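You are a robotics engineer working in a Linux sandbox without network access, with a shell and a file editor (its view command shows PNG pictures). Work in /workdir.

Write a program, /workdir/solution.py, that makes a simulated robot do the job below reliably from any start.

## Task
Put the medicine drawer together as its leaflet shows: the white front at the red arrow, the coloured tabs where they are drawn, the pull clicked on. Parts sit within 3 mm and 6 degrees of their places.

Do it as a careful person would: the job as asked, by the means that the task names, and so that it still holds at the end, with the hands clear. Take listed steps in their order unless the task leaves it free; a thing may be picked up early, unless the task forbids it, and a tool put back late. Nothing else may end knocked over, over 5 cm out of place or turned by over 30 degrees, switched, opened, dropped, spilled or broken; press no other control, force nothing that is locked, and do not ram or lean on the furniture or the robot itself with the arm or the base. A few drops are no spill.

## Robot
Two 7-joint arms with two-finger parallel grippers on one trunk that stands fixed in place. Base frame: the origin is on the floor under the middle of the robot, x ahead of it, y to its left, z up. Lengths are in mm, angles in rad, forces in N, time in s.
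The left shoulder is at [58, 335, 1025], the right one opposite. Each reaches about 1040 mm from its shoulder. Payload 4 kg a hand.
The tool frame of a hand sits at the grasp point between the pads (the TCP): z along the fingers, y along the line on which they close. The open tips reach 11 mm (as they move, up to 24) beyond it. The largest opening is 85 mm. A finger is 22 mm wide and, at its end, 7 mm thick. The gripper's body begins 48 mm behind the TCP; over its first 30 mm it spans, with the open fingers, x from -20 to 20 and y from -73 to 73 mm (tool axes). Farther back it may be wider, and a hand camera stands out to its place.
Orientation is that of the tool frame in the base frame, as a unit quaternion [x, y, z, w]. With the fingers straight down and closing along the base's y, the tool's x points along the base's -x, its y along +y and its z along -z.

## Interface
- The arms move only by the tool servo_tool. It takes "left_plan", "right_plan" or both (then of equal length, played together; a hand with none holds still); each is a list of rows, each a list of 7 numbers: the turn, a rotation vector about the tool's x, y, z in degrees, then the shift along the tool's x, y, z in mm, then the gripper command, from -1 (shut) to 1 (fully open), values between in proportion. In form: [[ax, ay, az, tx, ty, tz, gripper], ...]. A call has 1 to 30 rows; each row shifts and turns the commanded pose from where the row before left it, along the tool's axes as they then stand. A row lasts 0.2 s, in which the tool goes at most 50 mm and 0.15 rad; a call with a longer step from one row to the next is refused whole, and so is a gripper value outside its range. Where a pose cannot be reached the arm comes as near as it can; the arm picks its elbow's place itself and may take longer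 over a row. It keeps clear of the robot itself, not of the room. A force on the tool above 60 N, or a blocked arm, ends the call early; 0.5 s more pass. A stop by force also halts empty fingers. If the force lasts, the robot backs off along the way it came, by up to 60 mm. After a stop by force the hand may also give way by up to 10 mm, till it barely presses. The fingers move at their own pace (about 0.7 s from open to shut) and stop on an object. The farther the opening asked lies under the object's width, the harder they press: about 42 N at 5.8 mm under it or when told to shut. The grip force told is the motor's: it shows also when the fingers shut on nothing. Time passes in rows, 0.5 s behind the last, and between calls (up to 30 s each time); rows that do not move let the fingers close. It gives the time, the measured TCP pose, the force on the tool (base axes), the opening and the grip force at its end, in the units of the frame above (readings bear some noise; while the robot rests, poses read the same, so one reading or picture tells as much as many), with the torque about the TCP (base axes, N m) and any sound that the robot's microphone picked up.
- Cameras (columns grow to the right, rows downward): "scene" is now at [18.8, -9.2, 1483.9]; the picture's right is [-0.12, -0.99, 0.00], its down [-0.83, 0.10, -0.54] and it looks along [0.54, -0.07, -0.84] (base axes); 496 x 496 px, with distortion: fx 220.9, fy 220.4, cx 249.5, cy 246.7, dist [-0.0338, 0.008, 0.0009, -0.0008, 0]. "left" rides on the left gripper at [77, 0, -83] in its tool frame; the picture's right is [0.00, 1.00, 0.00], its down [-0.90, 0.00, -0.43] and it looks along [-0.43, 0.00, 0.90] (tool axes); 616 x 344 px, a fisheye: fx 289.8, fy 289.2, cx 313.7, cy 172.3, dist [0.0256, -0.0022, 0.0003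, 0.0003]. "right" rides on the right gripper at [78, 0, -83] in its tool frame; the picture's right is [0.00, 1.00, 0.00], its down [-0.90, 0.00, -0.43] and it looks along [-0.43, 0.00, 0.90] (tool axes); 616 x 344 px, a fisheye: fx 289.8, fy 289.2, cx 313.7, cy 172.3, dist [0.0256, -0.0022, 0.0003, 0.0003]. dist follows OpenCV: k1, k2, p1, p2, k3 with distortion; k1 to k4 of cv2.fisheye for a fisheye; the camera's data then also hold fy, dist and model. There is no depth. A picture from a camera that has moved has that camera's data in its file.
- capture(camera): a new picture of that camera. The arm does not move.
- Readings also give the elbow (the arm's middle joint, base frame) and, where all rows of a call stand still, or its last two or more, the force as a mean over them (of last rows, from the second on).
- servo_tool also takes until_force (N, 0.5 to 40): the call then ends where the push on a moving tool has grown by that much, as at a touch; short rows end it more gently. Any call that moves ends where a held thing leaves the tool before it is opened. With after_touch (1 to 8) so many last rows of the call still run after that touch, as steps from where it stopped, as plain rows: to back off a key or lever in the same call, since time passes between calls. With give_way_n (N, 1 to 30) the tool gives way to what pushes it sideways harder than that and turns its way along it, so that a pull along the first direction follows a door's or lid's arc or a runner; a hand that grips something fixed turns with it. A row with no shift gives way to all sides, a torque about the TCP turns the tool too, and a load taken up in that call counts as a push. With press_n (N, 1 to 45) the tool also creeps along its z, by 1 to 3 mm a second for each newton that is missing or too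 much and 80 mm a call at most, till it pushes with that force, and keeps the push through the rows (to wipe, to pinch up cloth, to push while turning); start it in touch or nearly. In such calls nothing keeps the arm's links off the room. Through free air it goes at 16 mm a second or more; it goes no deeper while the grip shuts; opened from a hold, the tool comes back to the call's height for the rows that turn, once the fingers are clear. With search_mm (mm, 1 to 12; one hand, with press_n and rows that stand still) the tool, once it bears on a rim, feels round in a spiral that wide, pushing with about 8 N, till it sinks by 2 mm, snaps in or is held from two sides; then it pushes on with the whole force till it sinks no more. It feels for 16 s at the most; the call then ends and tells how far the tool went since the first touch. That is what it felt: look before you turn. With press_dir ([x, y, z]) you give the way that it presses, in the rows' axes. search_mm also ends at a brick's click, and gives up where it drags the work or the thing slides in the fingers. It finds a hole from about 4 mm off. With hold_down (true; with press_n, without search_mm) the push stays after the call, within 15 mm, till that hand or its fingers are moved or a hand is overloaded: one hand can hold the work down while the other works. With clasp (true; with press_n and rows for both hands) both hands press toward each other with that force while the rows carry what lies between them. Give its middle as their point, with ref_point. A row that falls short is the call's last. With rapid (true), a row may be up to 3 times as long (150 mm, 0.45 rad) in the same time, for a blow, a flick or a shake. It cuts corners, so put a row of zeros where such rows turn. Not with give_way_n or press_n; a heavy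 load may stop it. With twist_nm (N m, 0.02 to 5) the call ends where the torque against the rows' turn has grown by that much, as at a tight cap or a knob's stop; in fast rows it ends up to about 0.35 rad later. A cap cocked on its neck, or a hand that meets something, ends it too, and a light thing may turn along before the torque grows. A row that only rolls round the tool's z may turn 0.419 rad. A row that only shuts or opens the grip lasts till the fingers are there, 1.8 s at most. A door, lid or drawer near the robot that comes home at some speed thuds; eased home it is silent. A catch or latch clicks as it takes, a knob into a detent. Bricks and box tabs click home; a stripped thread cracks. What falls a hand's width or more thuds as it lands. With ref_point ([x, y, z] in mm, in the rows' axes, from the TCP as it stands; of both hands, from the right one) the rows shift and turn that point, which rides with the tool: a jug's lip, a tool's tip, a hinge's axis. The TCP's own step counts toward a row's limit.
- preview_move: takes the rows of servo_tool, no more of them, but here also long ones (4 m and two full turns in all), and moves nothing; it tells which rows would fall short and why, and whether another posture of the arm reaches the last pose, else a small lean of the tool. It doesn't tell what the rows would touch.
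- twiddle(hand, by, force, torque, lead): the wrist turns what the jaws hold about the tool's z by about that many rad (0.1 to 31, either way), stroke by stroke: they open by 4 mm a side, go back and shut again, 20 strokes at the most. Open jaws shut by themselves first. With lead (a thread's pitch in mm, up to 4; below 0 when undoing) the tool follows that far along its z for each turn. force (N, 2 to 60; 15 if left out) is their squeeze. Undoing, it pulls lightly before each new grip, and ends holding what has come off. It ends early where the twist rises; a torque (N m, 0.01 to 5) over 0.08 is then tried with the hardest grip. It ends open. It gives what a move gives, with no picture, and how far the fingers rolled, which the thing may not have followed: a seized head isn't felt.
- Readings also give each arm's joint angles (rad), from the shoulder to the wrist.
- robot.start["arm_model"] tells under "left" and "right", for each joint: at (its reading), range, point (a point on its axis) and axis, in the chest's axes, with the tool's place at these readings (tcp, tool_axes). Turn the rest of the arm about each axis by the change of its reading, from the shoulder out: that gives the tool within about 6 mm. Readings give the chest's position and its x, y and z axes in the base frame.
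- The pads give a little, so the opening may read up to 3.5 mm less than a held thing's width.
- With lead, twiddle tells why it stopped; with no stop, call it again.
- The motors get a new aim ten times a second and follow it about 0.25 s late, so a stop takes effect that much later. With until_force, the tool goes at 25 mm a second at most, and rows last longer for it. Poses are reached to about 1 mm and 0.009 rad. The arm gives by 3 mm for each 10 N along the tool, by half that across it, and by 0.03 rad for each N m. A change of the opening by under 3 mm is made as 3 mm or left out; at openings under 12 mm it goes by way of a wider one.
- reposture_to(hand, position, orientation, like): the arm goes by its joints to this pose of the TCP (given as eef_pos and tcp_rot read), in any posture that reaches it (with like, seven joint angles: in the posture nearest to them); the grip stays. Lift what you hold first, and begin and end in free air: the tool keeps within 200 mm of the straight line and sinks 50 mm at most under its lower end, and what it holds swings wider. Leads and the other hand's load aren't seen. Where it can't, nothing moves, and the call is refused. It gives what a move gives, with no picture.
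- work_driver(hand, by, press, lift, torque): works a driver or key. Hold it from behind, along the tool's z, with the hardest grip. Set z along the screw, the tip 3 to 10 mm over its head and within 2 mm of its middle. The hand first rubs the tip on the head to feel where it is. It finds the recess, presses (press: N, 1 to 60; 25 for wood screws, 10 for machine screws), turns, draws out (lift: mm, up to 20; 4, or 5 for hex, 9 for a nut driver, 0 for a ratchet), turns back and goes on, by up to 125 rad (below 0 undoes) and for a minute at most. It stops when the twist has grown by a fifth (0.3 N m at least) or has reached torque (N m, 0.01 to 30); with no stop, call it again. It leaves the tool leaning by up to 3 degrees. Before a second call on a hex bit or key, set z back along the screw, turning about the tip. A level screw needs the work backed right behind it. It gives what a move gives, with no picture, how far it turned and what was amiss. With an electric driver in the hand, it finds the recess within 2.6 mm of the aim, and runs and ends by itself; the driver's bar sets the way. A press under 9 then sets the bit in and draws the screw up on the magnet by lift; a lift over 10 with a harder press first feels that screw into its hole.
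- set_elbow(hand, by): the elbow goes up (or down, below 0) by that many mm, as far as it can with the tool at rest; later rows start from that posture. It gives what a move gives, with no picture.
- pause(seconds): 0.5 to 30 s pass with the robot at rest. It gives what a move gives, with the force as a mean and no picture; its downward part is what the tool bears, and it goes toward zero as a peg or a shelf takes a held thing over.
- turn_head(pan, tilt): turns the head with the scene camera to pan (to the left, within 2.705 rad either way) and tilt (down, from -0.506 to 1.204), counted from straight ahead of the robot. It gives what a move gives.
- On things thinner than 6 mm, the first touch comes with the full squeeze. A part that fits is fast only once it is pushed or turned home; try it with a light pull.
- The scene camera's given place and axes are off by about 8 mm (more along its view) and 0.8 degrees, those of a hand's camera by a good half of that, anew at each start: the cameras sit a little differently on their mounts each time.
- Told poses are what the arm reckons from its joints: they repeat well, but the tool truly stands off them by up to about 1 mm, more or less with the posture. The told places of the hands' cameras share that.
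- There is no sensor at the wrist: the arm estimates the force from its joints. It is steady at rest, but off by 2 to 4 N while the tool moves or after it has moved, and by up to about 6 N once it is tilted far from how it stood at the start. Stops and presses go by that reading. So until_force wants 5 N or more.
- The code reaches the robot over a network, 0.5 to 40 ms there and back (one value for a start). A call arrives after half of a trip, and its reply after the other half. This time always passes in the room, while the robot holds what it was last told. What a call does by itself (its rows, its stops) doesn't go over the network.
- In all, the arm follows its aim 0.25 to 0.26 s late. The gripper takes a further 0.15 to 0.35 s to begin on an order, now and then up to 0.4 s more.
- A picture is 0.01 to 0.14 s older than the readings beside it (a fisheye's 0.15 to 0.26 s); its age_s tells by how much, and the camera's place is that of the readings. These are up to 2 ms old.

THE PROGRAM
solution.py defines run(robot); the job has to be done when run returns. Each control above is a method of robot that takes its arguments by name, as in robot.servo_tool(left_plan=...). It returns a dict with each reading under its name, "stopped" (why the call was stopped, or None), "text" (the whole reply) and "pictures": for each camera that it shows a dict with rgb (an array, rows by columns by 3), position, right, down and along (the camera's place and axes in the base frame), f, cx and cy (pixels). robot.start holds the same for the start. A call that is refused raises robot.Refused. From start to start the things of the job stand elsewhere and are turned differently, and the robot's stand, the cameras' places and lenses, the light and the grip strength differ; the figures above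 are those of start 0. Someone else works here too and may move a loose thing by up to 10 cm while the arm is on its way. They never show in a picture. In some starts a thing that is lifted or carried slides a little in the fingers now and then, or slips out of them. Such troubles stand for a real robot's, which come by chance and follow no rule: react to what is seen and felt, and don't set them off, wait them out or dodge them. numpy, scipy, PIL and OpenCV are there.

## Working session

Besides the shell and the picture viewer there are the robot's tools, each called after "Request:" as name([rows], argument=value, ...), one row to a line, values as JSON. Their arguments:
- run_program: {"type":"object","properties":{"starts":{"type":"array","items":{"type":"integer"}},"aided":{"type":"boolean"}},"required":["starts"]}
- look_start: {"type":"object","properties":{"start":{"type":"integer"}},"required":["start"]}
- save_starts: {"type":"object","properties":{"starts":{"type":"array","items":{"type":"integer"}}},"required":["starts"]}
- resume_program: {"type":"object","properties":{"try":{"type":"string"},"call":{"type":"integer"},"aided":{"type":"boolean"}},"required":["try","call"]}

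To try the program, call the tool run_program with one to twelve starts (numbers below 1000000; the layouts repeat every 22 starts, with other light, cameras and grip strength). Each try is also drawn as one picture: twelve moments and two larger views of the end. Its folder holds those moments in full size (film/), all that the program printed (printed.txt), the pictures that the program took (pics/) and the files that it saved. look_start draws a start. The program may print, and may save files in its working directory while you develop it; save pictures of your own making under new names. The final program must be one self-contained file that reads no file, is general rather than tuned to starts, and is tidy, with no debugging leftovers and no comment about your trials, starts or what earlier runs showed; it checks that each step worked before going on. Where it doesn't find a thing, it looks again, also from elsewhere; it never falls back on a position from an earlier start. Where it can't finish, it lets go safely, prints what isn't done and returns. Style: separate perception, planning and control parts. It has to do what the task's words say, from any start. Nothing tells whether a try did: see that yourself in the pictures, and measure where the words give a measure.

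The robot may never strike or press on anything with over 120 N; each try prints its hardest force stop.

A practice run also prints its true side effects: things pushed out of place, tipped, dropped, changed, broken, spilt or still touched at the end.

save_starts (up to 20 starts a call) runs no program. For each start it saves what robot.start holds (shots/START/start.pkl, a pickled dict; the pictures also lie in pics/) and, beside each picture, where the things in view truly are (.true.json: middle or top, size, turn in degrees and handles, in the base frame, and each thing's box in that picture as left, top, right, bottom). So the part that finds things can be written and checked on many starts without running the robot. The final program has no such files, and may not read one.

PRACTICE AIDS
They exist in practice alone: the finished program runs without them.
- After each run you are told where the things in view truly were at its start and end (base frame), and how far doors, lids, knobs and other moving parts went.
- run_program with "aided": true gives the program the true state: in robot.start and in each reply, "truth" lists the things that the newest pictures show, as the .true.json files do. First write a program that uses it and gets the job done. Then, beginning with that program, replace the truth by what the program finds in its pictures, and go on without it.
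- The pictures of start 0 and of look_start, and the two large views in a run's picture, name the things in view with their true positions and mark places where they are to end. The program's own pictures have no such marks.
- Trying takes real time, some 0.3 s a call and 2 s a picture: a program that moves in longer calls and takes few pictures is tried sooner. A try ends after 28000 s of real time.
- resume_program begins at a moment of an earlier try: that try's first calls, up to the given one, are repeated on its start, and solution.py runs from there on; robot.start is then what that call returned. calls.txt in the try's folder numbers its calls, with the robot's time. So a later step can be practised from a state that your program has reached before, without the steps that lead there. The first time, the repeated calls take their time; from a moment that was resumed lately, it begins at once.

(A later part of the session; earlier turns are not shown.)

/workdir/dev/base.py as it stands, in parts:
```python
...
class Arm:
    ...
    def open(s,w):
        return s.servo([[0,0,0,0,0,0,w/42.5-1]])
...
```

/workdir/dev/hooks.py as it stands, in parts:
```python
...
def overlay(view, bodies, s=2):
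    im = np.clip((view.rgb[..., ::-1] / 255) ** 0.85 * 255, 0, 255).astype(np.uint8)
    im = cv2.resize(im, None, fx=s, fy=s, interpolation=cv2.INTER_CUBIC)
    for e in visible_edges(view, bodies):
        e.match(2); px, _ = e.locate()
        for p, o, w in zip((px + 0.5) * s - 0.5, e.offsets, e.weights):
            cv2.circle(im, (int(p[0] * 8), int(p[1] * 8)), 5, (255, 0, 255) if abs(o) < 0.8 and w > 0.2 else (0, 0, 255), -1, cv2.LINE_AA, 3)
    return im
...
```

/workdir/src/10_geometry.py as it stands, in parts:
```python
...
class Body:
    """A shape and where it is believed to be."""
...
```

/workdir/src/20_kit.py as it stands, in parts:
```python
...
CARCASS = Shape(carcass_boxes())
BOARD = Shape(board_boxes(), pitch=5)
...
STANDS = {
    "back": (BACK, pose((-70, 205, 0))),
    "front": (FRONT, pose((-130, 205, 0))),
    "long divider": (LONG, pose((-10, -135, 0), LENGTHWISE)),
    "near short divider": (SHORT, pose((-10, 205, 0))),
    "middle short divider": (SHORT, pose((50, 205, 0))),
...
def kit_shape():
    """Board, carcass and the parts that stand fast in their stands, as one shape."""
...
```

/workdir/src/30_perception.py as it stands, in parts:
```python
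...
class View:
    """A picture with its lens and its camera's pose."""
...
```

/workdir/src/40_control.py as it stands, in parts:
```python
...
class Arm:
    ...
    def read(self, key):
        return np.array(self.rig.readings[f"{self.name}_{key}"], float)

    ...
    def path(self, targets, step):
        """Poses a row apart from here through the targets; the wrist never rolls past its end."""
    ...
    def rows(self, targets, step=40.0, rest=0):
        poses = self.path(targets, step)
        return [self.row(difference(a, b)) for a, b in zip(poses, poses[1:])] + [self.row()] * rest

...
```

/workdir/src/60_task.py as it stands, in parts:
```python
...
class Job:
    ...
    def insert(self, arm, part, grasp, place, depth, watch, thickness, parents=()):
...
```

```bash
cd /workdir && ls -la . src dev runs && cat dev/build.sh dev/hooks.py && cat src/10_geometry.py src/20_kit.py
```

```text
.:
total 80
drwxr-xr-x  9 agent agent  4096 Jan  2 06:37 .
drwxr-xr-x 22 root  root   4096 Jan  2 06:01 ..
drwxr-xr-x  2 agent agent  4096 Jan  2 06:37 __pycache__
drwxr-xr-x  2 agent agent  4096 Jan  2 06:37 dev
drwxr-xr-x  2 agent agent  4096 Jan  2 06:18 pics
drwxr-xr-x 13 agent agent  4096 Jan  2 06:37 runs
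drwxr-xr-x 22 agent agent  4096 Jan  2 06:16 shots
-rw-r--r--  1 agent agent 38718 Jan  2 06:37 solution.py
drwxr-xr-x  2 agent agent  4096 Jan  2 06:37 src
drwxr-xr-x  3 agent agent  4096 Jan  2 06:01 start0

dev:
total 22456
drwxr-xr-x 2 agent agent     4096 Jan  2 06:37 .
drwxr-xr-x 9 agent agent     4096 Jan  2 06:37 ..
-rw-r--r-- 1 agent agent     4188 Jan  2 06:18 base.py
-rwxr-xr-x 1 agent agent      105 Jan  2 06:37 build.sh
-rw-r--r-- 1 agent agent 13993200 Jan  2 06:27 cal0.pkl
-rw-r--r-- 1 agent agent     1621 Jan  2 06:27 cal0.py
-rw-r--r-- 1 agent agent     2915 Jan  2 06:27 edge.py
-rw-r--r-- 1 agent agent     1013 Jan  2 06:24 ex.py
-rw-r--r-- 1 agent agent      609 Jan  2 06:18 explore1.py
-rw-r--r-- 1 agent agent     1297 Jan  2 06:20 explore2.py
-rw-r--r-- 1 agent agent      873 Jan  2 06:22 explore3.py
-rw-r--r-- 1 agent agent     1991 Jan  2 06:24 explore4.py
-rw-r--r-- 1 agent agent     1060 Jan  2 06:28 explore5.py
-rw-r--r-- 1 agent agent     1342 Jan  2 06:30 explore6.py
-rw-r--r-- 1 agent agent     1995 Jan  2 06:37 hooks.py
-rw-r--r-- 1 agent agent     1473 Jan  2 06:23 kin.py
-rw-r--r-- 1 agent agent     1358 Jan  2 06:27 kit0.py
-rw-r--r-- 1 agent agent      699 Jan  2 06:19 mont.py
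-rw-r--r-- 1 agent agent  8909020 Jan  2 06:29 o7.pkl
-rw-r--r-- 1 agent agent     1551 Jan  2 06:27 rect.py
-rw-r--r-- 1 agent agent      839 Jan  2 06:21 show.py
-rw-r--r-- 1 agent agent      804 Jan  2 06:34 test_board.py

runs:
total 52
drwxr-xr-x 13 agent agent 4096 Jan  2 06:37 .
drwxr-xr-x  9 agent agent 4096 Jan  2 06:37 ..
drwxr-xr-x  3 agent agent 4096 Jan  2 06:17 002_start1
drwxr-xr-x  4 agent agent 4096 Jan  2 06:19 003_start0
drwxr-xr-x  4 agent agent 4096 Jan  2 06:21 004_start0
drwxr-xr-x  4 agent agent 4096 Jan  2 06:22 005_start0
drwxr-xr-x  4 agent agent 4096 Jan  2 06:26 006_start0
drwxr-xr-x  4 agent agent 4096 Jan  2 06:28 007_start17
drwxr-xr-x  4 agent agent 4096 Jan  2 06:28 007_start4
drwxr-xr-x  4 agent agent 4096 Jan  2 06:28 007_start6
drwxr-xr-x  4 agent agent 4096 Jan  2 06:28 007_start9
drwxr-xr-x  4 agent agent 4096 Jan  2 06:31 008_start0
drwxr-xr-x  4 agent agent 4096 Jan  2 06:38 009_start0

src:
total 56
drwxr-xr-x 2 agent agent  4096 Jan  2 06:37 .
drwxr-xr-x 9 agent agent  4096 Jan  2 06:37 ..
-rw-r--r-- 1 agent agent  4274 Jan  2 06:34 10_geometry.py
-rw-r--r-- 1 agent agent  3660 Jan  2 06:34 20_kit.py
-rw-r--r-- 1 agent agent 11604 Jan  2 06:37 30_perception.py
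-rw-r--r-- 1 agent agent  8415 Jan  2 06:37 40_control.py
-rw-r--r-- 1 agent agent  1055 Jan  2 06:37 50_plan.py
-rw-r--r-- 1 agent agent  7715 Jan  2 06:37 60_task.py
#!/bin/bash
cd /workdir; cat src/*.py dev/hooks.py "$@" > solution.py; python3 -m py_compile solution.py


# ---- dev hooks
import pickle as _pk, traceback as _tb
np.set_printoptions(precision=2, suppress=True, linewidth=220, legacy='1.25')
_st = {'n': 0, 'rig': None}
def _fmt(a):
    if isinstance(a, (float, np.floating)): return '%.2f' % a
    if isinstance(a, (list, tuple)): return '[' + ' '.join(_fmt(b) for b in a) + ']'
    if isinstance(a, np.ndarray): return _fmt([float(b) for b in a.ravel()]) if a.ndim else '%.2f' % a
    return str(a)[:int(300)]
def note(*a):
    with open('log.txt', 'a') as f: print('%6.1f' % (_st['rig'].readings['clock'] if _st['rig'] else 0), *[_fmt(b) for b in a], file=f)
def overlay(view, bodies, s=2):
    im = np.clip((view.rgb[..., ::-1] / 255) ** 0.85 * 255, 0, 255).astype(np.uint8)
    im = cv2.resize(im, None, fx=s, fy=s, interpolation=cv2.INTER_CUBIC)
    for e in visible_edges(view, bodies):
        e.match(2); px, _ = e.locate()
        for p, o, w in zip((px + 0.5) * s - 0.5, e.offsets, e.weights):
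            cv2.circle(im, (int(p[0] * 8), int(p[1] * 8)), 5, (255, 0, 255) if abs(o) < 0.8 and w > 0.2 else (0, 0, 255), -1, cv2.LINE_AA, 3)
    return im
def show(tag, views, bodies):
    _st['n'] += 1
    rec = dict(views=[{k: (v.astype(np.uint8) if k == 'rgb' else v) for k, v in w.__dict__.items() if k != 'smooth'} for w in views], bodies={b.name: b.T for b in bodies})
    _pk.dump(rec, open('v%03d_%s.pkl' % (_st['n'], tag), 'wb')); note('  [v%03d_%s]' % (_st['n'], tag))
_init = Rig.__init__
def _init2(self, robot): _init(self, robot); _st['rig'] = self
Rig.__init__ = _init2
_call = Rig.call
def _call2(self, name, **k):
    r = _call(self, name, **k)
    odd = [l for l in r['text'].split('\n') if not any(l.startswith(p) for p in ('clock', 'left_', 'right_', 'chest', 'head', 'pictures', 'left joints', 'right joints'))]
    if odd: note('    >', name, ' | '.join(odd))
    return r
Rig.call = _call2
_run = run
def run(robot):
    try: _run(robot)
    except Exception: note(_tb.format_exc()[-300:]); print(_tb.format_exc()[-900:])
"""Puts the medicine drawer together in the order of its leaflet.

One hand holds a part over its place while both hand cameras measure how it
stands to its grooves; then it is lowered by feel, let go and looked at again.
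Lengths are in mm, angles in degrees, poses are 4 x 4 matrices in the base frame.
"""
import cv2
import numpy as np
from scipy.spatial import cKDTree
from scipy.spatial.transform import Rotation

# ----------------------------------------------------------------------------
# Geometry
# ----------------------------------------------------------------------------
X, Y, Z = np.eye(3)


def turn(vector):
    """Rotation matrix of a rotation vector in degrees."""
    return cv2.Rodrigues(np.radians(np.asarray(vector, float)))[0]


def turn_vector(R):
    return np.degrees(Rotation.from_matrix(R).as_rotvec())


def pose(position=(0, 0, 0), R=None):
    T = np.eye(4)
    T[:3, 3] = position
    if R is not None:
        T[:3, :3] = R
    return T


def inverse(T):
    return pose(-T[:3, :3].T @ T[:3, 3], T[:3, :3].T)


def carry(T, points):
    return np.asarray(points, float) @ T[:3, :3].T + T[:3, 3]


def motion(step):
    """Pose of a shift step[:3] and a turn step[3:]."""
    return pose(step[:3], turn(step[3:]))


def difference(A, B):
    """The step, in the axes of A, that takes pose A to pose B."""
    D = inverse(A) @ B
    return np.r_[D[:3, 3], turn_vector(D[:3, :3])]


def shifted(T, shift):
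    return pose(shift) @ T


def turned_about(T, point, vector):
    R = turn(vector)
    return pose(point - R @ point, R) @ T


def unit(v):
    return v / (np.linalg.norm(v, axis=-1, keepdims=True) + 1e-12)


def box(x0, x1, y0, y1, z0, z1):
    return np.sort([[x0, y0, z0], [x1, y1, z1]], axis=0).astype(float)


def hidden_by(boxes, eye, points):
    """Which points have one of the boxes between themselves and the eye."""
    ray = points - eye
    length = np.linalg.norm(ray, axis=1, keepdims=True)
    enter, leave = 0.0, 1 - 0.3 / length
    for axis in range(3):
        along = np.where(np.abs(ray[:, axis]) < 1e-9, 1e-9, ray[:, axis])[:, None]
        a = (boxes[:, 0, axis] - eye[axis]) / along
        b = (boxes[:, 1, axis] - eye[axis]) / along
        enter = np.maximum(enter, np.minimum(a, b))
        leave = np.minimum(leave, np.maximum(a, b))
    return (enter < leave - 1e-6).any(axis=1)


class Shape:
    """A union of boxes, with points sampled along its edges."""

    def __init__(self, boxes, pitch=2.5):
        self.boxes = np.array(boxes)
        self.low, self.high = self.boxes[:, 0].min(0), self.boxes[:, 1].max(0)
        self.middle = (self.low + self.high) / 2
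        pick = np.array(list(np.ndindex(2, 2, 2)))
        self.corners = self.boxes[:, pick, np.arange(3)]
        edges = np.vstack([self._edge(corners, axis, sides, pitch) for corners in self.boxes
                           for axis in range(3) for sides in np.ndindex(2, 2)])
        self.points, self.directions = edges[:, :3], edges[:, 3:]

    def contains(self, points):
        points = points[:, None]
        return ((points > self.boxes[:, 0]) & (points < self.boxes[:, 1])).all(2).any(1)

    def _edge(self, corners, axis, sides, pitch):
        """Samples on one edge of a box, leaving out where it is only a seam."""
        a, b = (axis + 1) % 3, (axis + 2) % 3
        length = corners[1, axis] - corners[0, axis]
        count = int(np.clip(round(length / pitch), 1, 70))
        points = np.zeros((count, 3))
        points[:, axis] = corners[0, axis] + (np.arange(count) + 0.5) * length / count
        points[:, a], points[:, b] = corners[sides[0], a], corners[sides[1], b]
        nudge = 0.05 * np.eye(3)
        filled = sum(self.contains(points + i * nudge[a] + j * nudge[b]).astype(int)
                     for i in (-1, 1) for j in (-1, 1))
        points = points[filled % 2 == 1]
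        return np.c_[points, np.tile(np.eye(3)[axis], (len(points), 1))]


class Body:
    """A shape and where it is believed to be."""

    def __init__(self, name, shape, T):
        self.name, self.shape, self.T = name, shape, T

    @property
    def middle(self):
        return carry(self.T, self.shape.middle)

    @property
    def corners(self):
        return carry(self.T, self.shape.corners.reshape(-1, 3))


# ----------------------------------------------------------------------------
# The kit: shapes of its pieces and what the leaflet shows
# ----------------------------------------------------------------------------
# The kit's frame lies on the board under the carcass's middle, x toward the
# drawer's back. A part's frame lies in the middle of its lower edge, x along
# its thickness, y along its length, z up.
FLOOR, RIM = 5.0, 55.0
PLAY = 0.4
GROOVES = ((-100, 4), (-50, 2), (0, 2), (50, 2), (100, 4))     # place, half thickness


def spans(start, end, gaps):
    """What is left of a stretch when grooves (place, half thickness) are cut from it."""
    cuts = [c + s * (half + PLAY) for c, half in gaps for s in (-1, 1)]
    return np.reshape([start, *cuts, end], (-1, 2))


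def carcass_boxes():
    boxes = [box(-112, 112, -79, 79, 0, FLOOR)]
    for s in (-1, 1):
        boxes.append(box(-112, 112, s * 74, s * 79, FLOOR, RIM))
        boxes += [box(a, b, s * 70, s * 74, FLOOR, RIM) for a, b in spans(-112, 112, GROOVES)]
    return boxes


def wall_boxes(inward):
    """The front or back up to 50 mm, with the groove on its inner face."""
    return ([box(-4 * inward, inward, -73.6, 73.6, 0, 50)]
            + [box(inward, 4 * inward, a, b, 0, 50) for a, b in spans(-73.6, 73.6, [(0, 2)])])


def both_sides(x0, x1, y0, y1, z0, z1):
    return [box(x0, x1, y0, y1, z0, z1), box(x0, x1, -y0, -y1, z0, z1)]


def rails(x, y, half_thickness, half_length):
    inner = half_thickness + PLAY
    return [box(x + s * inner, x + s * (inner + 7.5), y - half_length, y + half_length, 0, 10)
            for s in (-1, 1)]


def board_boxes():
    boxes = [box(-170, 150, -310, 310, -11, 0)]
    for x, half in ((-130, 4), (-70, 4), (-10, 2), (50, 2), (110, 2)):
        boxes += rails(x, 205, half, 53)
    boxes += [box(-81, 61, -135 + s * 2.4, -135 + s * 9.9, 0, 10) for s in (-1, 1)]
    boxes += rails(-20, -268, 1, 18)
    return boxes


CARCASS = Shape(carcass_boxes())
BOARD = Shape(board_boxes(), pitch=5)
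BACK = Shape(wall_boxes(-1))
FRONT = Shape(wall_boxes(1) + both_sides(-4, 4, 25, 73.6, 50, 70))
SHORT = Shape([box(-2, 2, -73.6, 73.6, 23, 46)] + both_sides(-2, 2, 2.4, 73.6, 0, 23))
LONG = Shape([box(-2, 2, -98.6, 98.6, 0, 23)]
             + [box(-2, 2, a, b, 23, 46) for a, b in spans(-98.6, 98.6, GROOVES[1:4])])
TAB = Shape([box(-5.5, 5.5, -15, 15, 18, 32), box(-5.5, -2.4, -15, 15, 0, 18),
             box(2.4, 5.5, -15, 15, 0, 18)], pitch=1.5)
PULL = Shape([box(-7.3, -4.3, -31, 31, 0, 40), box(4.3, 7.3, -31, 31, 16, 40),
              box(-4.3, 4.3, -24.6, 24.6, 20, 40), box(-27.7, -7.3, -31, 31, 0, 4)]
             + both_sides(-13, -7.3, 25.4, 31, 4, 24), pitch=1.5)
PLATE = Shape([box(-1, 1, -25, 25, 0, 36)], pitch=1.5)

LENGTHWISE = turn(90 * Z)
STANDS = {
    "back": (BACK, pose((-70, 205, 0))),
    "front": (FRONT, pose((-130, 205, 0))),
    "long divider": (LONG, pose((-10, -135, 0), LENGTHWISE)),
    "near short divider": (SHORT, pose((-10, 205, 0))),
    "middle short divider": (SHORT, pose((50, 205, 0))),
    "far short divider": (SHORT, pose((110, 205, 0))),
    "blue tab": (TAB, pose((110, -200, 8))),
    "yellow tab": (TAB, pose((50, -200, 8))),
    "red tab": (TAB, pose((-10, -200, 8))),
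    "pull": (PULL, pose((-100, -225, 8))),
    "name plate": (PLATE, pose((-20, -268, 0))),
}


def kit_shape():
    """Board, carcass and the parts that stand fast in their stands, as one shape."""
    boxes = [*BOARD.boxes, *CARCASS.boxes]
    for shape, home in STANDS.values():
        if shape is not PULL:
            boxes += list(np.sort(carry(home, shape.boxes), axis=1))
    return Shape(boxes, pitch=5)
```

```bash
cd /workdir && cat src/30_perception.py src/40_control.py
```

```text
# ----------------------------------------------------------------------------
# Perception
# ----------------------------------------------------------------------------
class View:
    """A picture with its lens and its camera's pose."""

    def __init__(self, picture, name, mount=None, hands=()):
        self.name = name
        self.rgb = picture["rgb"].astype(np.float32)
        self.smooth = cv2.GaussianBlur(self.rgb, (0, 0), 0.7)
        axes = np.array([picture["right"], picture["down"], picture["along"]], float).T
        self.told = pose(picture["position"], Rotation.from_matrix(axes).as_matrix())
        self.mount = np.eye(4) if mount is None else mount      # the camera's error on its hand
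        self.error = np.eye(4)                                  # the arm's error at this pose
        self.focal = np.array([picture["f"], picture.get("fy", picture["f"])])
        self.centre = np.array([picture["cx"], picture["cy"]])
        self.dist = np.array(picture["dist"], float)
        self.fisheye = picture.get("model") == "fisheye"
        self.hands = list(hands)                                # (boxes, pose) that may hide things

    @property
    def T(self):
        return self.told @ self.mount @ self.error

    def pixels(self, local):
        """Pixels of points given in the camera's frame."""
        k = self.dist
        xy = local[..., :2]
        if self.fisheye:
            r = np.linalg.norm(xy, axis=-1, keepdims=True) + 1e-9
            t = np.arctan2(r, local[..., 2:])
            t2 = t * t
            xy = xy / r * t * (1 + t2 * (k[0] + t2 * (k[1] + t2 * (k[2] + t2 * k[3]))))
        else:
            xy = xy / np.maximum(local[..., 2:], 1.0)
            r2 = np.minimum((xy * xy).sum(-1, keepdims=True), 4.0)
            tangent = k[[3, 2]]
            xy = (xy * (1 + r2 * (k[0] + r2 * (k[1] + r2 * k[4])))
                  + 2 * xy * (xy @ tangent)[..., None] + r2 * tangent)
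        return xy * self.focal + self.centre

    def project(self, points):
        return self.pixels(carry(inverse(self.T), points))

    def inside(self, pixels, margin=5):
        size = np.array(self.rgb.shape[1::-1])
        return ((pixels > margin) & (pixels < size - 1 - margin)).all(-1)

    def sample(self, pixels, image=None):
        """Colours at an array of pixels with two leading axes."""
        pixels = pixels.astype(np.float32)
        return cv2.remap(self.smooth if image is None else image, pixels[..., 0], pixels[..., 1],
                         cv2.INTER_LINEAR, borderMode=cv2.BORDER_REPLICATE)

    def sees(self, points, bodies=()):
        """Which points lie in the picture and are not hidden by a hand or body."""
        eye = self.T[:3, 3]
        seen = self.inside(self.project(points)) & ((points - eye) @ self.T[:3, 2] > 10)
        for boxes, T in self.hands + [(b.shape.boxes, b.T) for b in bodies]:
            index, back = np.flatnonzero(seen), inverse(T)
            seen[index[hidden_by(boxes, carry(back, eye), carry(back, points[index]))]] = False
        return seen


class Edges:
    """The edge samples of one body that one view shows."""

    def __init__(self, view, body, bodies):
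        self.view, self.body = view, body
        seen = view.sees(carry(body.T, body.shape.points), bodies)
        self.points, self.directions = body.shape.points[seen], body.shape.directions[seen]

    def keep(self, which):
        self.points, self.directions = self.points[which], self.directions[which]

    def locate(self):
        """Pixels of the samples, and the edges' normals there."""
        T = inverse(self.view.T) @ self.body.T
        pixels = self.view.pixels(carry(T, self.points))
        along = unit(self.view.pixels(carry(T, self.points + 0.5 * self.directions)) - pixels)
        return pixels, np.c_[-along[:, 1], along[:, 0]]

    def profiles(self, reach):
        """How fast the colour changes across each edge, every half pixel up to reach."""
        pixels, normals = self.locate()
        offsets = np.arange(-reach - 1, reach + 1.01, 0.5)
        line = pixels[:, None] + offsets[:, None] * normals[:, None]
        along = 1.2 * np.c_[normals[:, 1], -normals[:, 0]][:, None]
        colour = sum(self.view.sample(line + s * along) for s in (-1, 0, 1)) / 3
        change = np.linalg.norm(colour[:, 2:] - colour[:, :-2], axis=2)
        return offsets[1:-1], change

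    def match(self, reach):
        """Finds in the picture the edge that belongs to each sample."""
        pixels, self.normals = self.locate()
        offsets, change = self.profiles(reach)
        inner = change[:, 1:-1]
        peaks = (inner >= change[:, :-2]) & (inner > change[:, 2:])
        score = peaks * np.sqrt(inner) * np.exp(-(offsets[1:-1] / reach) ** 2)
        i, j = np.arange(len(pixels)), score.argmax(1) + 1
        a, b, c = change[i, j - 1], change[i, j], change[i, j + 1]
        found = score.max(1) > 0
        self.offsets = np.where(found, offsets[j] + 0.25 * (a - c) / np.minimum(a - 2 * b + c, -1e-6), reach)
        self.targets = pixels + self.offsets[:, None] * self.normals
        self.weights = found * np.clip((b - 3) / 12, 0, 1)

    def slopes(self):
        """Misses in pixels, and their slopes by a step of the camera and of the body."""
        T = inverse(self.view.T) @ self.body.T
        local = carry(T, self.points)
        pixels = self.view.pixels(local)
        g = np.stack([((self.view.pixels(local + 0.01 * e) - pixels) * self.normals).sum(1) / 0.01
                      for e in np.eye(3)], axis=1)
        g_body = g @ T[:3, :3]
        by_camera = -np.c_[g, np.radians(np.cross(local, g))]
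        by_body = np.c_[g_body, np.radians(np.cross(self.points, g_body))]
        return ((pixels - self.targets) * self.normals).sum(1), by_camera, by_body


def visible_edges(view, bodies, apart=2.2):
    """Edges of all bodies in a view, without those that run too close to another."""
    sets = [e for e in (Edges(view, body, bodies) for body in bodies) if len(e.points)]
    if not sets:
        return []
    pixels, normals = (np.vstack(v) for v in zip(*(e.locate() for e in sets)))
    i, j = cKDTree(pixels).query_pairs(apart + 3, output_type="ndarray").T
    gap = np.abs(((pixels[i] - pixels[j]) * normals[i]).sum(1))
    crowded = (gap > 0.4) & (gap < apart) & (np.abs((normals[i] * normals[j]).sum(1)) > 0.9)
    free = np.ones(len(pixels), bool)
    free[i[crowded]] = free[j[crowded]] = False
    for e, which in zip(sets, np.split(free, np.cumsum([len(e.points) for e in sets]))):
        e.keep(which)
    return [e for e in sets if len(e.points)]


class Unknown:
    """A pose that a fit may change in place, held to its first value by a spread."""

    def __init__(self, T, spread):
        self.T, self.first = T, T.copy()
        self.stiffness = 1 / np.square(np.asarray(spread, float))


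ARM_ERROR = (0.8, 0.8, 0.8, 0.2, 0.2, 0.2)
MOUNT_ERROR = (6, 6, 6, 0.6, 0.6, 0.6)
PIXEL_NOISE = 0.6


def fit(views, bodies, free, reaches=(3, 2, 1.5, 1.5), arm_error=ARM_ERROR, mounts=False):
    """Moves the cameras and the free bodies {body: spread} till the edges meet the pictures."""
    unknowns = {}
    for body, spread in free.items():
        body.T = body.T.copy()
        unknowns[body] = Unknown(body.T, spread)
    for view in views:
        unknowns[view] = Unknown(view.error, arm_error)
        unknowns[view].first = np.eye(4)
        if mounts:
            unknowns[view.name] = Unknown(view.mount, MOUNT_ERROR)
    column = {key: slice(6 * i, 6 * i + 6) for i, key in enumerate(unknowns)}
    size = 6 * len(unknowns)
    for reach in reaches:
        sets = [e for view in views for e in visible_edges(view, bodies)]
        for e in sets:
            e.match(reach)
        for scale in (reach / 2, reach / 3, reach / 4):
            H, g = np.zeros((size, size)), np.zeros(size)
            for key, unknown in unknowns.items():
                H[column[key], column[key]] = np.diag(unknown.stiffness)
                g[column[key]] = unknown.stiffness * difference(unknown.first, unknown.T)
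            for e in sets:
                miss, by_camera, by_body = e.slopes()
                J = np.zeros((len(miss), size))
                for key, slope in ((e.view, by_camera), (e.view.name, by_camera), (e.body, by_body)):
                    if key in column:
                        J[:, column[key]] = slope
                weight = e.weights / (1 + (miss / scale) ** 2) / PIXEL_NOISE ** 2
                H += J.T @ (J * weight[:, None])
                g += J.T @ (weight * miss)
            step = -np.linalg.solve(H, g)
            for key, unknown in unknowns.items():
                unknown.T[:] = unknown.T @ motion(step[column[key]])


def support(views, body, bodies):
    """The share of a body's visible edges that the pictures confirm."""
    hits = [np.zeros(0)]
    for view in views:
        for e in visible_edges(view, bodies):
            if e.body is body:
                e.match(2)
                hits.append((np.abs(e.offsets) < 0.8) * e.weights)
    hits = np.concatenate(hits)
    return hits.sum() / max(len(hits), 20)


def best_step(sets, steps, moves_camera=False):
    """Of many small steps of a body or camera, the one that puts the edges on most contrast."""
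    score = np.zeros(len(steps))
    for e in sets:
        e.match(1)
        slope = e.slopes()[1 if moves_camera else 2]
        shifts = slope @ steps.T
        reach = int(np.ceil(min(np.abs(shifts).max(), 60))) + 1
        offsets, change = e.profiles(reach)
        index = np.clip(np.rint((shifts - offsets[0]) * 2).astype(int), 0, len(offsets) - 1)
        score += np.take_along_axis(np.sqrt(np.minimum(change, 40)), index, axis=1).sum(0)
    return steps[score.argmax()]


def grid(ranges):
    """All steps with the given (reach, spacing) on some of the six axes."""
    axes = [np.arange(-r[0], r[0] + 1e-6, r[1]) if r else [0.0] for r in map(ranges.get, range(6))]
    return np.stack(np.meshgrid(*axes), axis=-1).reshape(-1, 6)


def plan_picture(view, frame, xs, ys):
    """The view's colours on a grid in the x-y plane of a frame, and where it shows them."""
    points = carry(frame, np.stack(np.meshgrid(xs, ys, [0.0], indexing="ij"), axis=-1)[:, :, 0])
    pixels = view.project(points)
    return view.sample(pixels), view.inside(pixels, 1)


def find_board(view):
    """The kit's rough pose from the head camera: a green board with a pale carcass on it."""
    cell, best = 6.0, (0.0, None)
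    xs, ys = np.arange(-210, 190, cell), np.arange(-350, 350, cell)
    u, v = np.meshgrid(xs, ys, indexing="ij")
    template = ((np.abs(u + 10) < 160) & (np.abs(v) < 310)).astype(np.float32)
    template[(np.abs(u - 15) < 125) & (np.abs(v) < 82)] = 0
    template[(u > -140) & (np.abs(v - 205) < 75)] *= 0.35
    template = (template - template.mean()) / (template.var() * template.size)
    wide_x, wide_y = np.arange(-500, 500, cell), np.arange(-900, 900, cell)
    for height in np.arange(630, 880, 30):
        for yaw in np.arange(-30, 31, 5):
            frame = pose((700, 0, height), turn(yaw * Z))
            colour, shown = plan_picture(view, frame, wide_x, wide_y)
            red, green, _ = np.moveaxis(colour + 1, -1, 0)
            greenness = (np.clip(np.log(green / red) / 0.3, 0, 1) * shown).astype(np.float32)
            scores = cv2.matchTemplate(greenness, template, cv2.TM_CCORR)
            i, j = np.unravel_index(scores.argmax(), scores.shape)
            if scores[i, j] > best[0]:
                best = scores[i, j], frame @ pose((wide_x[i] - xs[0], wide_y[j] - ys[0], 0))
    return best


# ----------------------------------------------------------------------------
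# Control
# ----------------------------------------------------------------------------
OPEN = 85.0
TIP = 24.0                               # how far shut fingers reach beyond the TCP
WRIST = 309.5                            # from the wrist's centre to the TCP
REACH = 731.0                            # from the shoulder to the wrist's centre
CAMERA = np.array([77.5, 0, -83])
CAMERA_SLANT = 25.5


class Trouble(Exception):
    """A step did not work."""


def hand_axes(heading, tilt=0.0):
    """Fingers down, the camera's side toward heading, the fingers swung that way by tilt."""
    return turn(heading * Z) @ turn(-tilt * Y) @ np.diag([1.0, -1.0, -1.0])


def heading_and_swing(R):
    """Splits a hand's axes into a heading and the swing that takes it off the vertical."""
    axis = np.cross(-Z, R[:, 2])
    swing = unit(axis) * np.degrees(np.arctan2(np.linalg.norm(axis), -R[2, 2]))
    side = turn(-swing) @ R[:, 0]
    return np.degrees(np.arctan2(side[1], side[0])), swing


def nearest_angle(angle, near):
    return near + (angle - near + 180) % 360 - 180


def hand_boxes(width, with_camera):
    """The hand's outline in its tool frame, a little generous."""
    a = width / 2
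    ahead = 13.3 * (1 - (width / OPEN) ** 2)
    boxes = (both_sides(-12, 12, a - 0.3, a + 9, ahead - 30, ahead + 12)
             + both_sides(-12, 12, a, a + 16, ahead - 30, ahead + 8)
             + both_sides(-21, 21, max(a - 28, 0), a + 18, -75, ahead - 25)
             + both_sides(-15, 15, a, a + 35, -75, ahead - 31)
             + [box(-16, 16, -70, 70, -100, -50), box(-46, 46, -46, 46, -330, -85)])
    if with_camera:
        boxes.append(box(45, 105, -62, 62, -130, -70))
    return np.array(boxes)


class Arm:
    """One arm, moved along straight lines between poses of its TCP."""

    def __init__(self, rig, name):
        self.rig, self.name = rig, name
        self.side = 1 if name == "left" else -1
        model = rig.readings["arm_model"][name]
        chest = pose(rig.readings["chest position"], np.array(rig.readings["chest axes"], float).T)
        self.shoulder = carry(chest, [*model["point"][0][:2], model["point"][1][2]])
        self.mount = np.eye(4)
        self.opening = OPEN

    def read(self, key):
        return np.array(self.rig.readings[f"{self.name}_{key}"], float)

    @property
    def T(self):
        return pose(self.read("eef_pos"), Rotation.from_quat(self.read("tcp_rot")).as_matrix())

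    @property
    def width(self):
        return float(self.read("width"))

    def to_wrist(self, T):
        return carry(T, -WRIST * Z) - self.shoulder

    def azimuth(self, T):
        x, y, _ = self.to_wrist(T)
        return np.degrees(np.arctan2(y, x))

    def stretch(self, T):
        return np.linalg.norm(self.to_wrist(T))

    def within_reach(self, T, limit=REACH - 6):
        """The pose, leaned about its TCP as little as it takes to be reached."""
        for _ in range(90):
            if self.stretch(T) <= limit:
                break
            axis = unit(np.cross(T[:3, 2], T[:3, 3] - self.shoulder))
            T = turned_about(T, T[:3, 3], 0.5 * axis)
        return T

    def path(self, targets, step):
        """Poses a row apart from here through the targets; the wrist never rolls past its end."""
        poses = [self.T]
        near = self.azimuth(poses[0]) - self.side * np.degrees(self.read("joint angles")[6])
        for target in targets:
            start = poses[-1]
            (h0, s0), (h1, s1) = heading_and_swing(start[:3, :3]), heading_and_swing(target[:3, :3])
            h0 = nearest_angle(h0, near)
            h1 = nearest_angle(h1, h0)
            if abs(h1 - h0) > 15:
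                h1 = nearest_angle(h1, self.azimuth(target))
            shift = target[:3, 3] - start[:3, 3]
            angle = np.hypot(abs(h1 - h0) * 1.1, np.linalg.norm(s1 - s0) * 1.2)
            count = int(max(1, np.ceil(np.linalg.norm(shift) / step), np.ceil(angle / 7)))
            for t in np.arange(1, count + 1) / count:
                R = turn(s0 + t * (s1 - s0)) @ hand_axes(h0 + t * (h1 - h0))
                poses.append(pose(start[:3, 3] + t * shift, R))
            near = h1
        return poses

    def row(self, step=np.zeros(6)):
        return [float(v) for v in (*step[3:], *step[:3], 2 * self.opening / OPEN - 1)]

    def rows(self, targets, step=40.0, rest=0):
        poses = self.path(targets, step)
        return [self.row(difference(a, b)) for a, b in zip(poses, poses[1:])] + [self.row()] * rest

    def move(self, *targets, step=40.0, rest=0, **options):
        """Goes through the targets; returns why it was stopped, if it was."""
        return self.rig.play({self: self.rows(targets, step, rest)}, **options)

    def travel(self, *targets, step=40.0, rest=0):
        """A move through free air, which has to arrive."""
        for _ in range(3):
            stopped = self.move(*targets, step=step, rest=rest)
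            if stopped and "force" in stopped:
                raise Trouble(f"the {self.name} hand was stopped: {stopped}")
            if self.is_at(targets[-1], 4, 2):
                return
            targets = targets[-1:]
        raise Trouble(f"the {self.name} hand does not get to its place")

    def is_at(self, T, distance, angle):
        miss = difference(self.T, T)
        return np.linalg.norm(miss[:3]) < distance and np.linalg.norm(miss[3:]) < angle

    def settle(self, T, close=0.2, tries=4):
        """Gets the hand's readings onto a pose; a small hop gets over the servo's dead band."""
        for _ in range(tries):
            miss = T[:3, 3] - self.T[:3, 3]
            if np.linalg.norm(miss[:2]) < close and self.is_at(T, 0.8, 0.25):
                break
            self.move(shifted(T, 2 * Z), T, step=15)

    def grip(self, opening):
        """Sets the fingers and waits till they stand."""
        self.opening = float(np.clip(opening, 0, OPEN))
        self.rig.play({self: [self.row()] * 2})

    def press(self, direction, force, steps, **options):
        """Plays steps (in the tool's axes) while pushing along a direction of the base frame."""
        way = [float(v) for v in self.T[:3, :3].T @ direction]
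        rows = [self.row(s) for s in steps]
        return self.rig.play({self: rows}, press_n=float(force), press_dir=way, **options)


class Rig:
    """The robot: its two arms, its cameras and its latest readings."""

    def __init__(self, robot):
        self.robot, self.readings = robot, dict(robot.start)
        self.left, self.right = Arm(self, "left"), Arm(self, "right")
        self.arms = (self.left, self.right)
        self.heard = ""

    def other(self, arm):
        return self.right if arm is self.left else self.left

    def call(self, name, **arguments):
        reply = getattr(self.robot, name)(**arguments)
        self.readings.update(reply)
        return reply

    def play(self, plans, **options):
        """Plays the rows {arm: rows} together; returns why they were stopped, if they were."""
        length = max(len(rows) for rows in plans.values())
        plans = {arm: rows + [arm.row()] * (length - len(rows)) for arm, rows in plans.items()}
        for first in range(0, length, 30):
            rows = {f"{arm.name}_plan": rows[first:first + 30] for arm, rows in plans.items()}
            reply = self.call("servo_tool", **rows, **options)
            self.heard += reply["text"]
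            if reply["stopped"]:
                return str(reply["stopped"])
        return None

    def travel(self, routes, step=40.0, rest=0):
        """Moves the arms {arm: targets} together through free air."""
        stopped = self.play({arm: arm.rows(targets, step, rest) for arm, targets in routes.items()})
        if stopped and "force" in stopped:
            raise Trouble(f"a hand was stopped: {stopped}")
        for arm, targets in routes.items():
            if not arm.is_at(targets[-1], 4, 2):
                arm.travel(targets[-1], step=step, rest=rest)

    def look(self, arm=None):
        """A view from an arm's camera, or from the head's."""
        name = arm.name if arm else "scene"
        picture = self.call("capture", camera=name)["pictures"][name]
        hands = [(hand_boxes(a.width, a is not arm), a.T) for a in self.arms]
        return View(picture, name, arm.mount if arm else None, hands)
```

```bash
cd /workdir && cat src/50_plan.py src/60_task.py; ls src; cat src/0*.py
```

```text
# ----------------------------------------------------------------------------
# Planning
# ----------------------------------------------------------------------------
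def camera_pose(eye, R):
    """The TCP's pose that puts the hand's camera at eye."""
    return pose(eye - R @ CAMERA, R)


def overhead(point, height, heading=0.0):
    """A pose from which the hand's camera looks straight down at a point."""
    return camera_pose(point + height * Z, hand_axes(heading, CAMERA_SLANT))


def watching(point, across, along, scale=1.0):
    """A pose for the idle hand to watch a point: off to one side (across) and one end (along)."""
    heading = np.degrees(np.arctan2(-along[1], -along[0]))
    R = turn(20 * np.cross(across, Z)) @ hand_axes(heading, 38)
    return camera_pose(point + scale * (140 * across + 60 * along + 165 * Z), R)


def face_grasp(along, height, tilt, side):
    """The TCP in a part's frame when the fingers pinch its faces, the wrist toward side."""
    return pose((0, side * along, height), hand_axes(-90 * side, tilt))


# ----------------------------------------------------------------------------
# The job
# ----------------------------------------------------------------------------
FLAT = 0.01
IN_STAND = (0.5, 3, 0.3, 0.2, 2, 0.4)
IN_HAND = (1.0, 4, 4, 4, 0.4, 0.4)
SEATED = (0.3, 0.3, 0.15, 0.1, 0.4, 0.2)


class Job:
    def __init__(self, robot):
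        self.rig = Rig(robot)
        self.parts = {}
        self.board = self.carcass = None

    @property
    def bodies(self):
        return [self.board, self.carcass, *self.parts.values()]

    def parked(self, arm):
        T = pose((470, arm.side * 430, 1030), hand_axes(-45 * arm.side, 25))
        return T

    def survey(self):
        rig = self.rig
        rig.travel({arm: [self.parked(arm)] for arm in rig.arms})
        rig.call("turn_head", pan=0.0, tilt=0.85)
        view = rig.look()
        score, T = find_board(view)
        kit = Body("kit", kit_shape(), T)
        fit([view], [kit], {kit: (30, 30, 30, FLAT, FLAT, 5)}, (5, 4, 3, 2), (3, 3, 3, 0.3, 0.3, 0.3))
        note("board", score, kit.T[:3, 3])
        views = []
        stations = [((-70, 160, 0), 340, 0), ((-70, 140, 0), 270, -90), ((-40, 130, 0), 220, 45)]
        for k, ((x, y, z), height, heading) in enumerate(stations):
            rig.travel({arm: [arm.within_reach(overhead(carry(kit.T, (x, arm.side * y, z)), height, arm.side * heading))]
                        for arm in rig.arms}, rest=2)
            for arm in rig.arms:
                view = rig.look(arm)
                reach = 36 if k == 0 else 14
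                view.error[:] = motion(best_step(visible_edges(view, [kit]), grid({0: (reach, 2), 1: (reach, 2), 2: (reach / 2, reach / 4), 5: (1.5, 1.5) if k == 0 else None}), True))
                fit([view], [kit], {}, (5, 4, 3, 2), (30, 30, 30, 2, 2, 2))
                note("view", arm.name, difference(np.eye(4), view.error), support([view], kit, [kit]))
                views.append(view)
            fit(views, [kit], {kit: (30, 30, 30, FLAT, FLAT, 5)}, (2, 2), mounts=True)
            note("kit", difference(np.eye(4), kit.T), [difference(np.eye(4), a.mount) for a in rig.arms])
        show("survey", views, [kit])
        self.board, self.carcass = Body("board", BOARD, kit.T), Body("carcass", CARCASS, kit.T)
        self.parts = {name: Body(name, shape, kit.T @ home) for name, (shape, home) in STANDS.items()}

    def raised(self, arm, T, height):
        return arm.within_reach(shifted(T, max(0, self.board.T[2, 3] + height - T[2, 3]) * Z))

    def pick(self, arm, part, grasp, thickness):
        rig, other = self.rig, self.rig.other(arm)
        arm.opening = thickness + 22
        above = self.raised(arm, part.T @ grasp, 125)
        rig.travel({arm: [self.raised(arm, arm.T, 150), self.raised(arm, above, 150), above],
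                    other: [self.raised(other, other.T, 150), self.parked(other)]}, rest=2)
        view = rig.look(arm)
        fit([view], self.bodies, {part: IN_STAND})
        show("pick", [view], self.bodies)
        seen = view.told @ view.mount @ inverse(view.T)
        T = part.T @ grasp
        T[:3, 3] = carry(seen, T[:3, 3])
        note("pick", part.name, support([view], part, self.bodies), difference(self.board.T @ STANDS[part.name][1], part.T), T[:3, 3] - (part.T @ grasp)[:3, 3])
        foot = part.T[:3, 3]
        while arm.stretch(shifted(T, 12 * Z)) > REACH:
            T = turned_about(T, foot, -0.25 * Y)
        arm.move(arm.within_reach(shifted(T, 28 * Z), REACH))
        stopped = arm.move(T, until_force=10)
        arm.settle(T, 0.4, 2)
        arm.grip(0)
        note("gripped", stopped, arm.width, arm.read("grasp_force"), arm.read("ft_force"), difference(T, arm.T), arm.stretch(T))
        stopped = arm.move(shifted(T, 14 * Z), until_force=20)
        note("lifted", stopped, arm.width, arm.read("ft_force"))

    def measure(self, arm, part, grasp, parents):
        rig = self.rig
        views = [rig.look(arm), rig.look(rig.other(arm))]
        part.T = arm.T @ grasp
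        fixed = [b for b in self.bodies if b is not part]
        fit(views, fixed, {}, (4, 3))
        sets = [e for v in views for e in visible_edges(v, self.bodies) if e.body is part]
        step = best_step(sets, grid({0: (1, 0.5), 1: (5, 0.5), 2: (5, 0.5), 3: (3, 0.5)}))
        part.T = part.T @ motion(step)
        fit(views, self.bodies, {part: IN_HAND, **{p: SEATED for p in parents}}, (2, 2, 1.5))
        note("measure", part.name, [support([v], part, self.bodies) for v in views], difference(arm.T @ grasp, part.T), [difference(np.eye(4), v.error) for v in views])
        show("hover", views, self.bodies)
        return inverse(part.T) @ arm.T

    def insert(self, arm, part, grasp, place, depth, watch, thickness, parents=()):
        rig, other = self.rig, self.rig.other(arm)
        hover = shifted(place() @ grasp, (depth + 5) * Z)
        height = 85 + grasp[2, 3]
        other.opening = 0
        arm.travel(self.raised(arm, arm.T, height), rest=1)
        rig.travel({arm: [self.raised(arm, hover, height), hover], other: [other.within_reach(watch)]}, step=30, rest=2)
        for attempt in range(4):
            for _ in range(3):
                grasp = self.measure(arm, part, inverse(grasp), parents)
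                miss = difference(shifted(place(), (depth + 2) * Z), part.T)
                note("miss", miss)
                entry = shifted(place(), (depth + 2) * Z) @ grasp
                arm.settle(entry)
                note("settled", difference(shifted(place(), (depth + 2) * Z), arm.T @ inverse(grasp)), arm.stretch(entry))
                if np.abs(miss[[0, 1]]).max() < 0.6 and np.abs(miss[3:]).max() < 0.5:
                    break
            stopped = arm.move(shifted(entry, -(depth + 5) * Z), until_force=7)
            gap = difference(place(), arm.T @ inverse(grasp))
            note("down", stopped, gap, arm.read("ft_force"), arm.read("moment"))
            if gap[2] < 2:
                break
            arm.move(shifted(entry, 2 * Z), rest=1)
        arm.grip(thickness + 9)
        part.T = place()
        arm.move(arm.within_reach(shifted(arm.T, 30 * Z), REACH), step=15, rest=2)
        views = [rig.look(arm), rig.look(other)]
        fit(views, self.bodies, {part: (0.5, 0.5, 2, 1, 1, 0.5)})
        show("done", views, self.bodies)
        note("seated", difference(place(), part.T), support(views, part, self.bodies))

    def assemble(self):
        rig, P = self.rig, self.parts
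        K = self.carcass.T
        kx, ky = K[:3, 0], K[:3, 1]

        def plate(name, arm, x, grasp, thickness, parents=()):
            watch = watching(carry(K, (x, 0, RIM + 10)), -kx, -arm.side * ky)
            self.pick(arm, P[name], grasp, thickness)
            self.insert(arm, P[name], grasp, lambda: K @ pose((x, 0, FLOOR)), RIM - FLOOR, watch, thickness, parents)

        arm = rig.left if K[1, 3] > 0 else rig.right
        plate("back", arm, 100, face_grasp(25, 55, 50, arm.side), 8)
        plate("front", rig.left, -100, face_grasp(0, 58, 25, 1), 8)
        grasp = face_grasp(-15, 52, 25, 1)
        self.pick(rig.right, P["long divider"], grasp, 4)
        self.insert(rig.right, P["long divider"], grasp, lambda: K @ pose((0, 0, FLOOR), LENGTHWISE), RIM - FLOOR,
                    watching(carry(K, (0, 0, RIM + 10)), ky, -kx, 1.15), 4, [P["front"], P["back"]])
        plate("near short divider", rig.left, 50, face_grasp(32, 52, 35, 1), 4, [P["long divider"]])
        plate("middle short divider", rig.left, 0, face_grasp(32, 52, 30, 1), 4, [P["long divider"]])
        plate("far short divider", rig.left, -50, face_grasp(32, 52, 22, 1), 4, [P["long divider"]])


def run(robot):
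    job = Job(robot)
    job.survey()
    job.assemble()
10_geometry.py
20_kit.py
30_perception.py
40_control.py
50_plan.py
60_task.pycat: 'src/0*.py': No such file or directory
```

```bash
cd /workdir && sed -i 's/, ((-40, 130, 0), 220, 45)\]/]/' src/60_task.py && cat > dev/lib.py <<'EOF'
import sys, glob, pickle, os
sys.path.insert(0,'/workdir')
src=''.join(open(f).read() for f in sorted(glob.glob('/workdir/src/*.py')))+open('/workdir/dev/hooks.py').read()
exec(compile(src,'sol','exec'))
def load(path):
    rec=pickle.load(open(path,'rb'))
    views=[]
    for d in rec['views']:
        v=View.__new__(View); v.__dict__.update(d); v.rgb=v.rgb.astype(np.float32); v.smooth=cv2.GaussianBlur(v.rgb,(0,0),0.7); views.append(v)
    shapes={'board':BOARD,'carcass':CARCASS,'kit':None}
    bodies={}
    for n,T in rec['bodies'].items():
        sh=shapes.get(n) or (kit_shape() if n=='kit' else STANDS[n][0])
        bodies[n]=Body(n,sh,T)
    return views,bodies
def lastrun(k=-1):
    return sorted(glob.glob('/workdir/runs/*'))[k]
EOF
cat > dev/v.py <<'EOF'
# usage: v.py out.png run pkl-prefix[:viewidx[:x0,y0,x1,y1[:scale[:raw]]]] ...
from lib import *
out=sys.argv[1]; run_=glob.glob('/workdir/runs/'+sys.argv[2]+'*')[0]
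ims=[]
for a in sys.argv[3:]:
    p=a.split(':')
    views,bodies=load(glob.glob(run_+'/v%03d*'%int(p[0]))[0])
    idx=range(len(views)) if len(p)<2 or p[1]=='' else [int(p[1])]
    for i in idx:
        s=float(p[3]) if len(p)>3 and p[3] else (2 if len(p)<3 else 4)
        im=overlay(views[i],[] if len(p)>4 else list(bodies.values()),s)
        if len(p)>2 and p[2]:
            x0,y0,x1,y1=[int(int(v)*s) for v in p[2].split(',')]; im=im[y0:y1,x0:x1]
        ims.append(im)
W=1300; rows=[];cur=[];w=0
for im in ims:
    if cur and w+im.shape[1]>W: rows.append(cur);cur=[];w=0
    cur.append(im);w+=im.shape[1]
rows.append(cur)
W=max(sum(i.shape[1] for i in r) for r in rows)
o=[]
for r in rows:
    h=max(i.shape[0] for i in r); c=np.zeros((h,W,3),np.uint8);x=0
    for i in r: c[:i.shape[0],x:x+i.shape[1]]=i;x+=i.shape[1]
    o.append(c)
cv2.imwrite(out,np.vstack(o))
EOF
dev/build.sh
```

```text
(no output)
```

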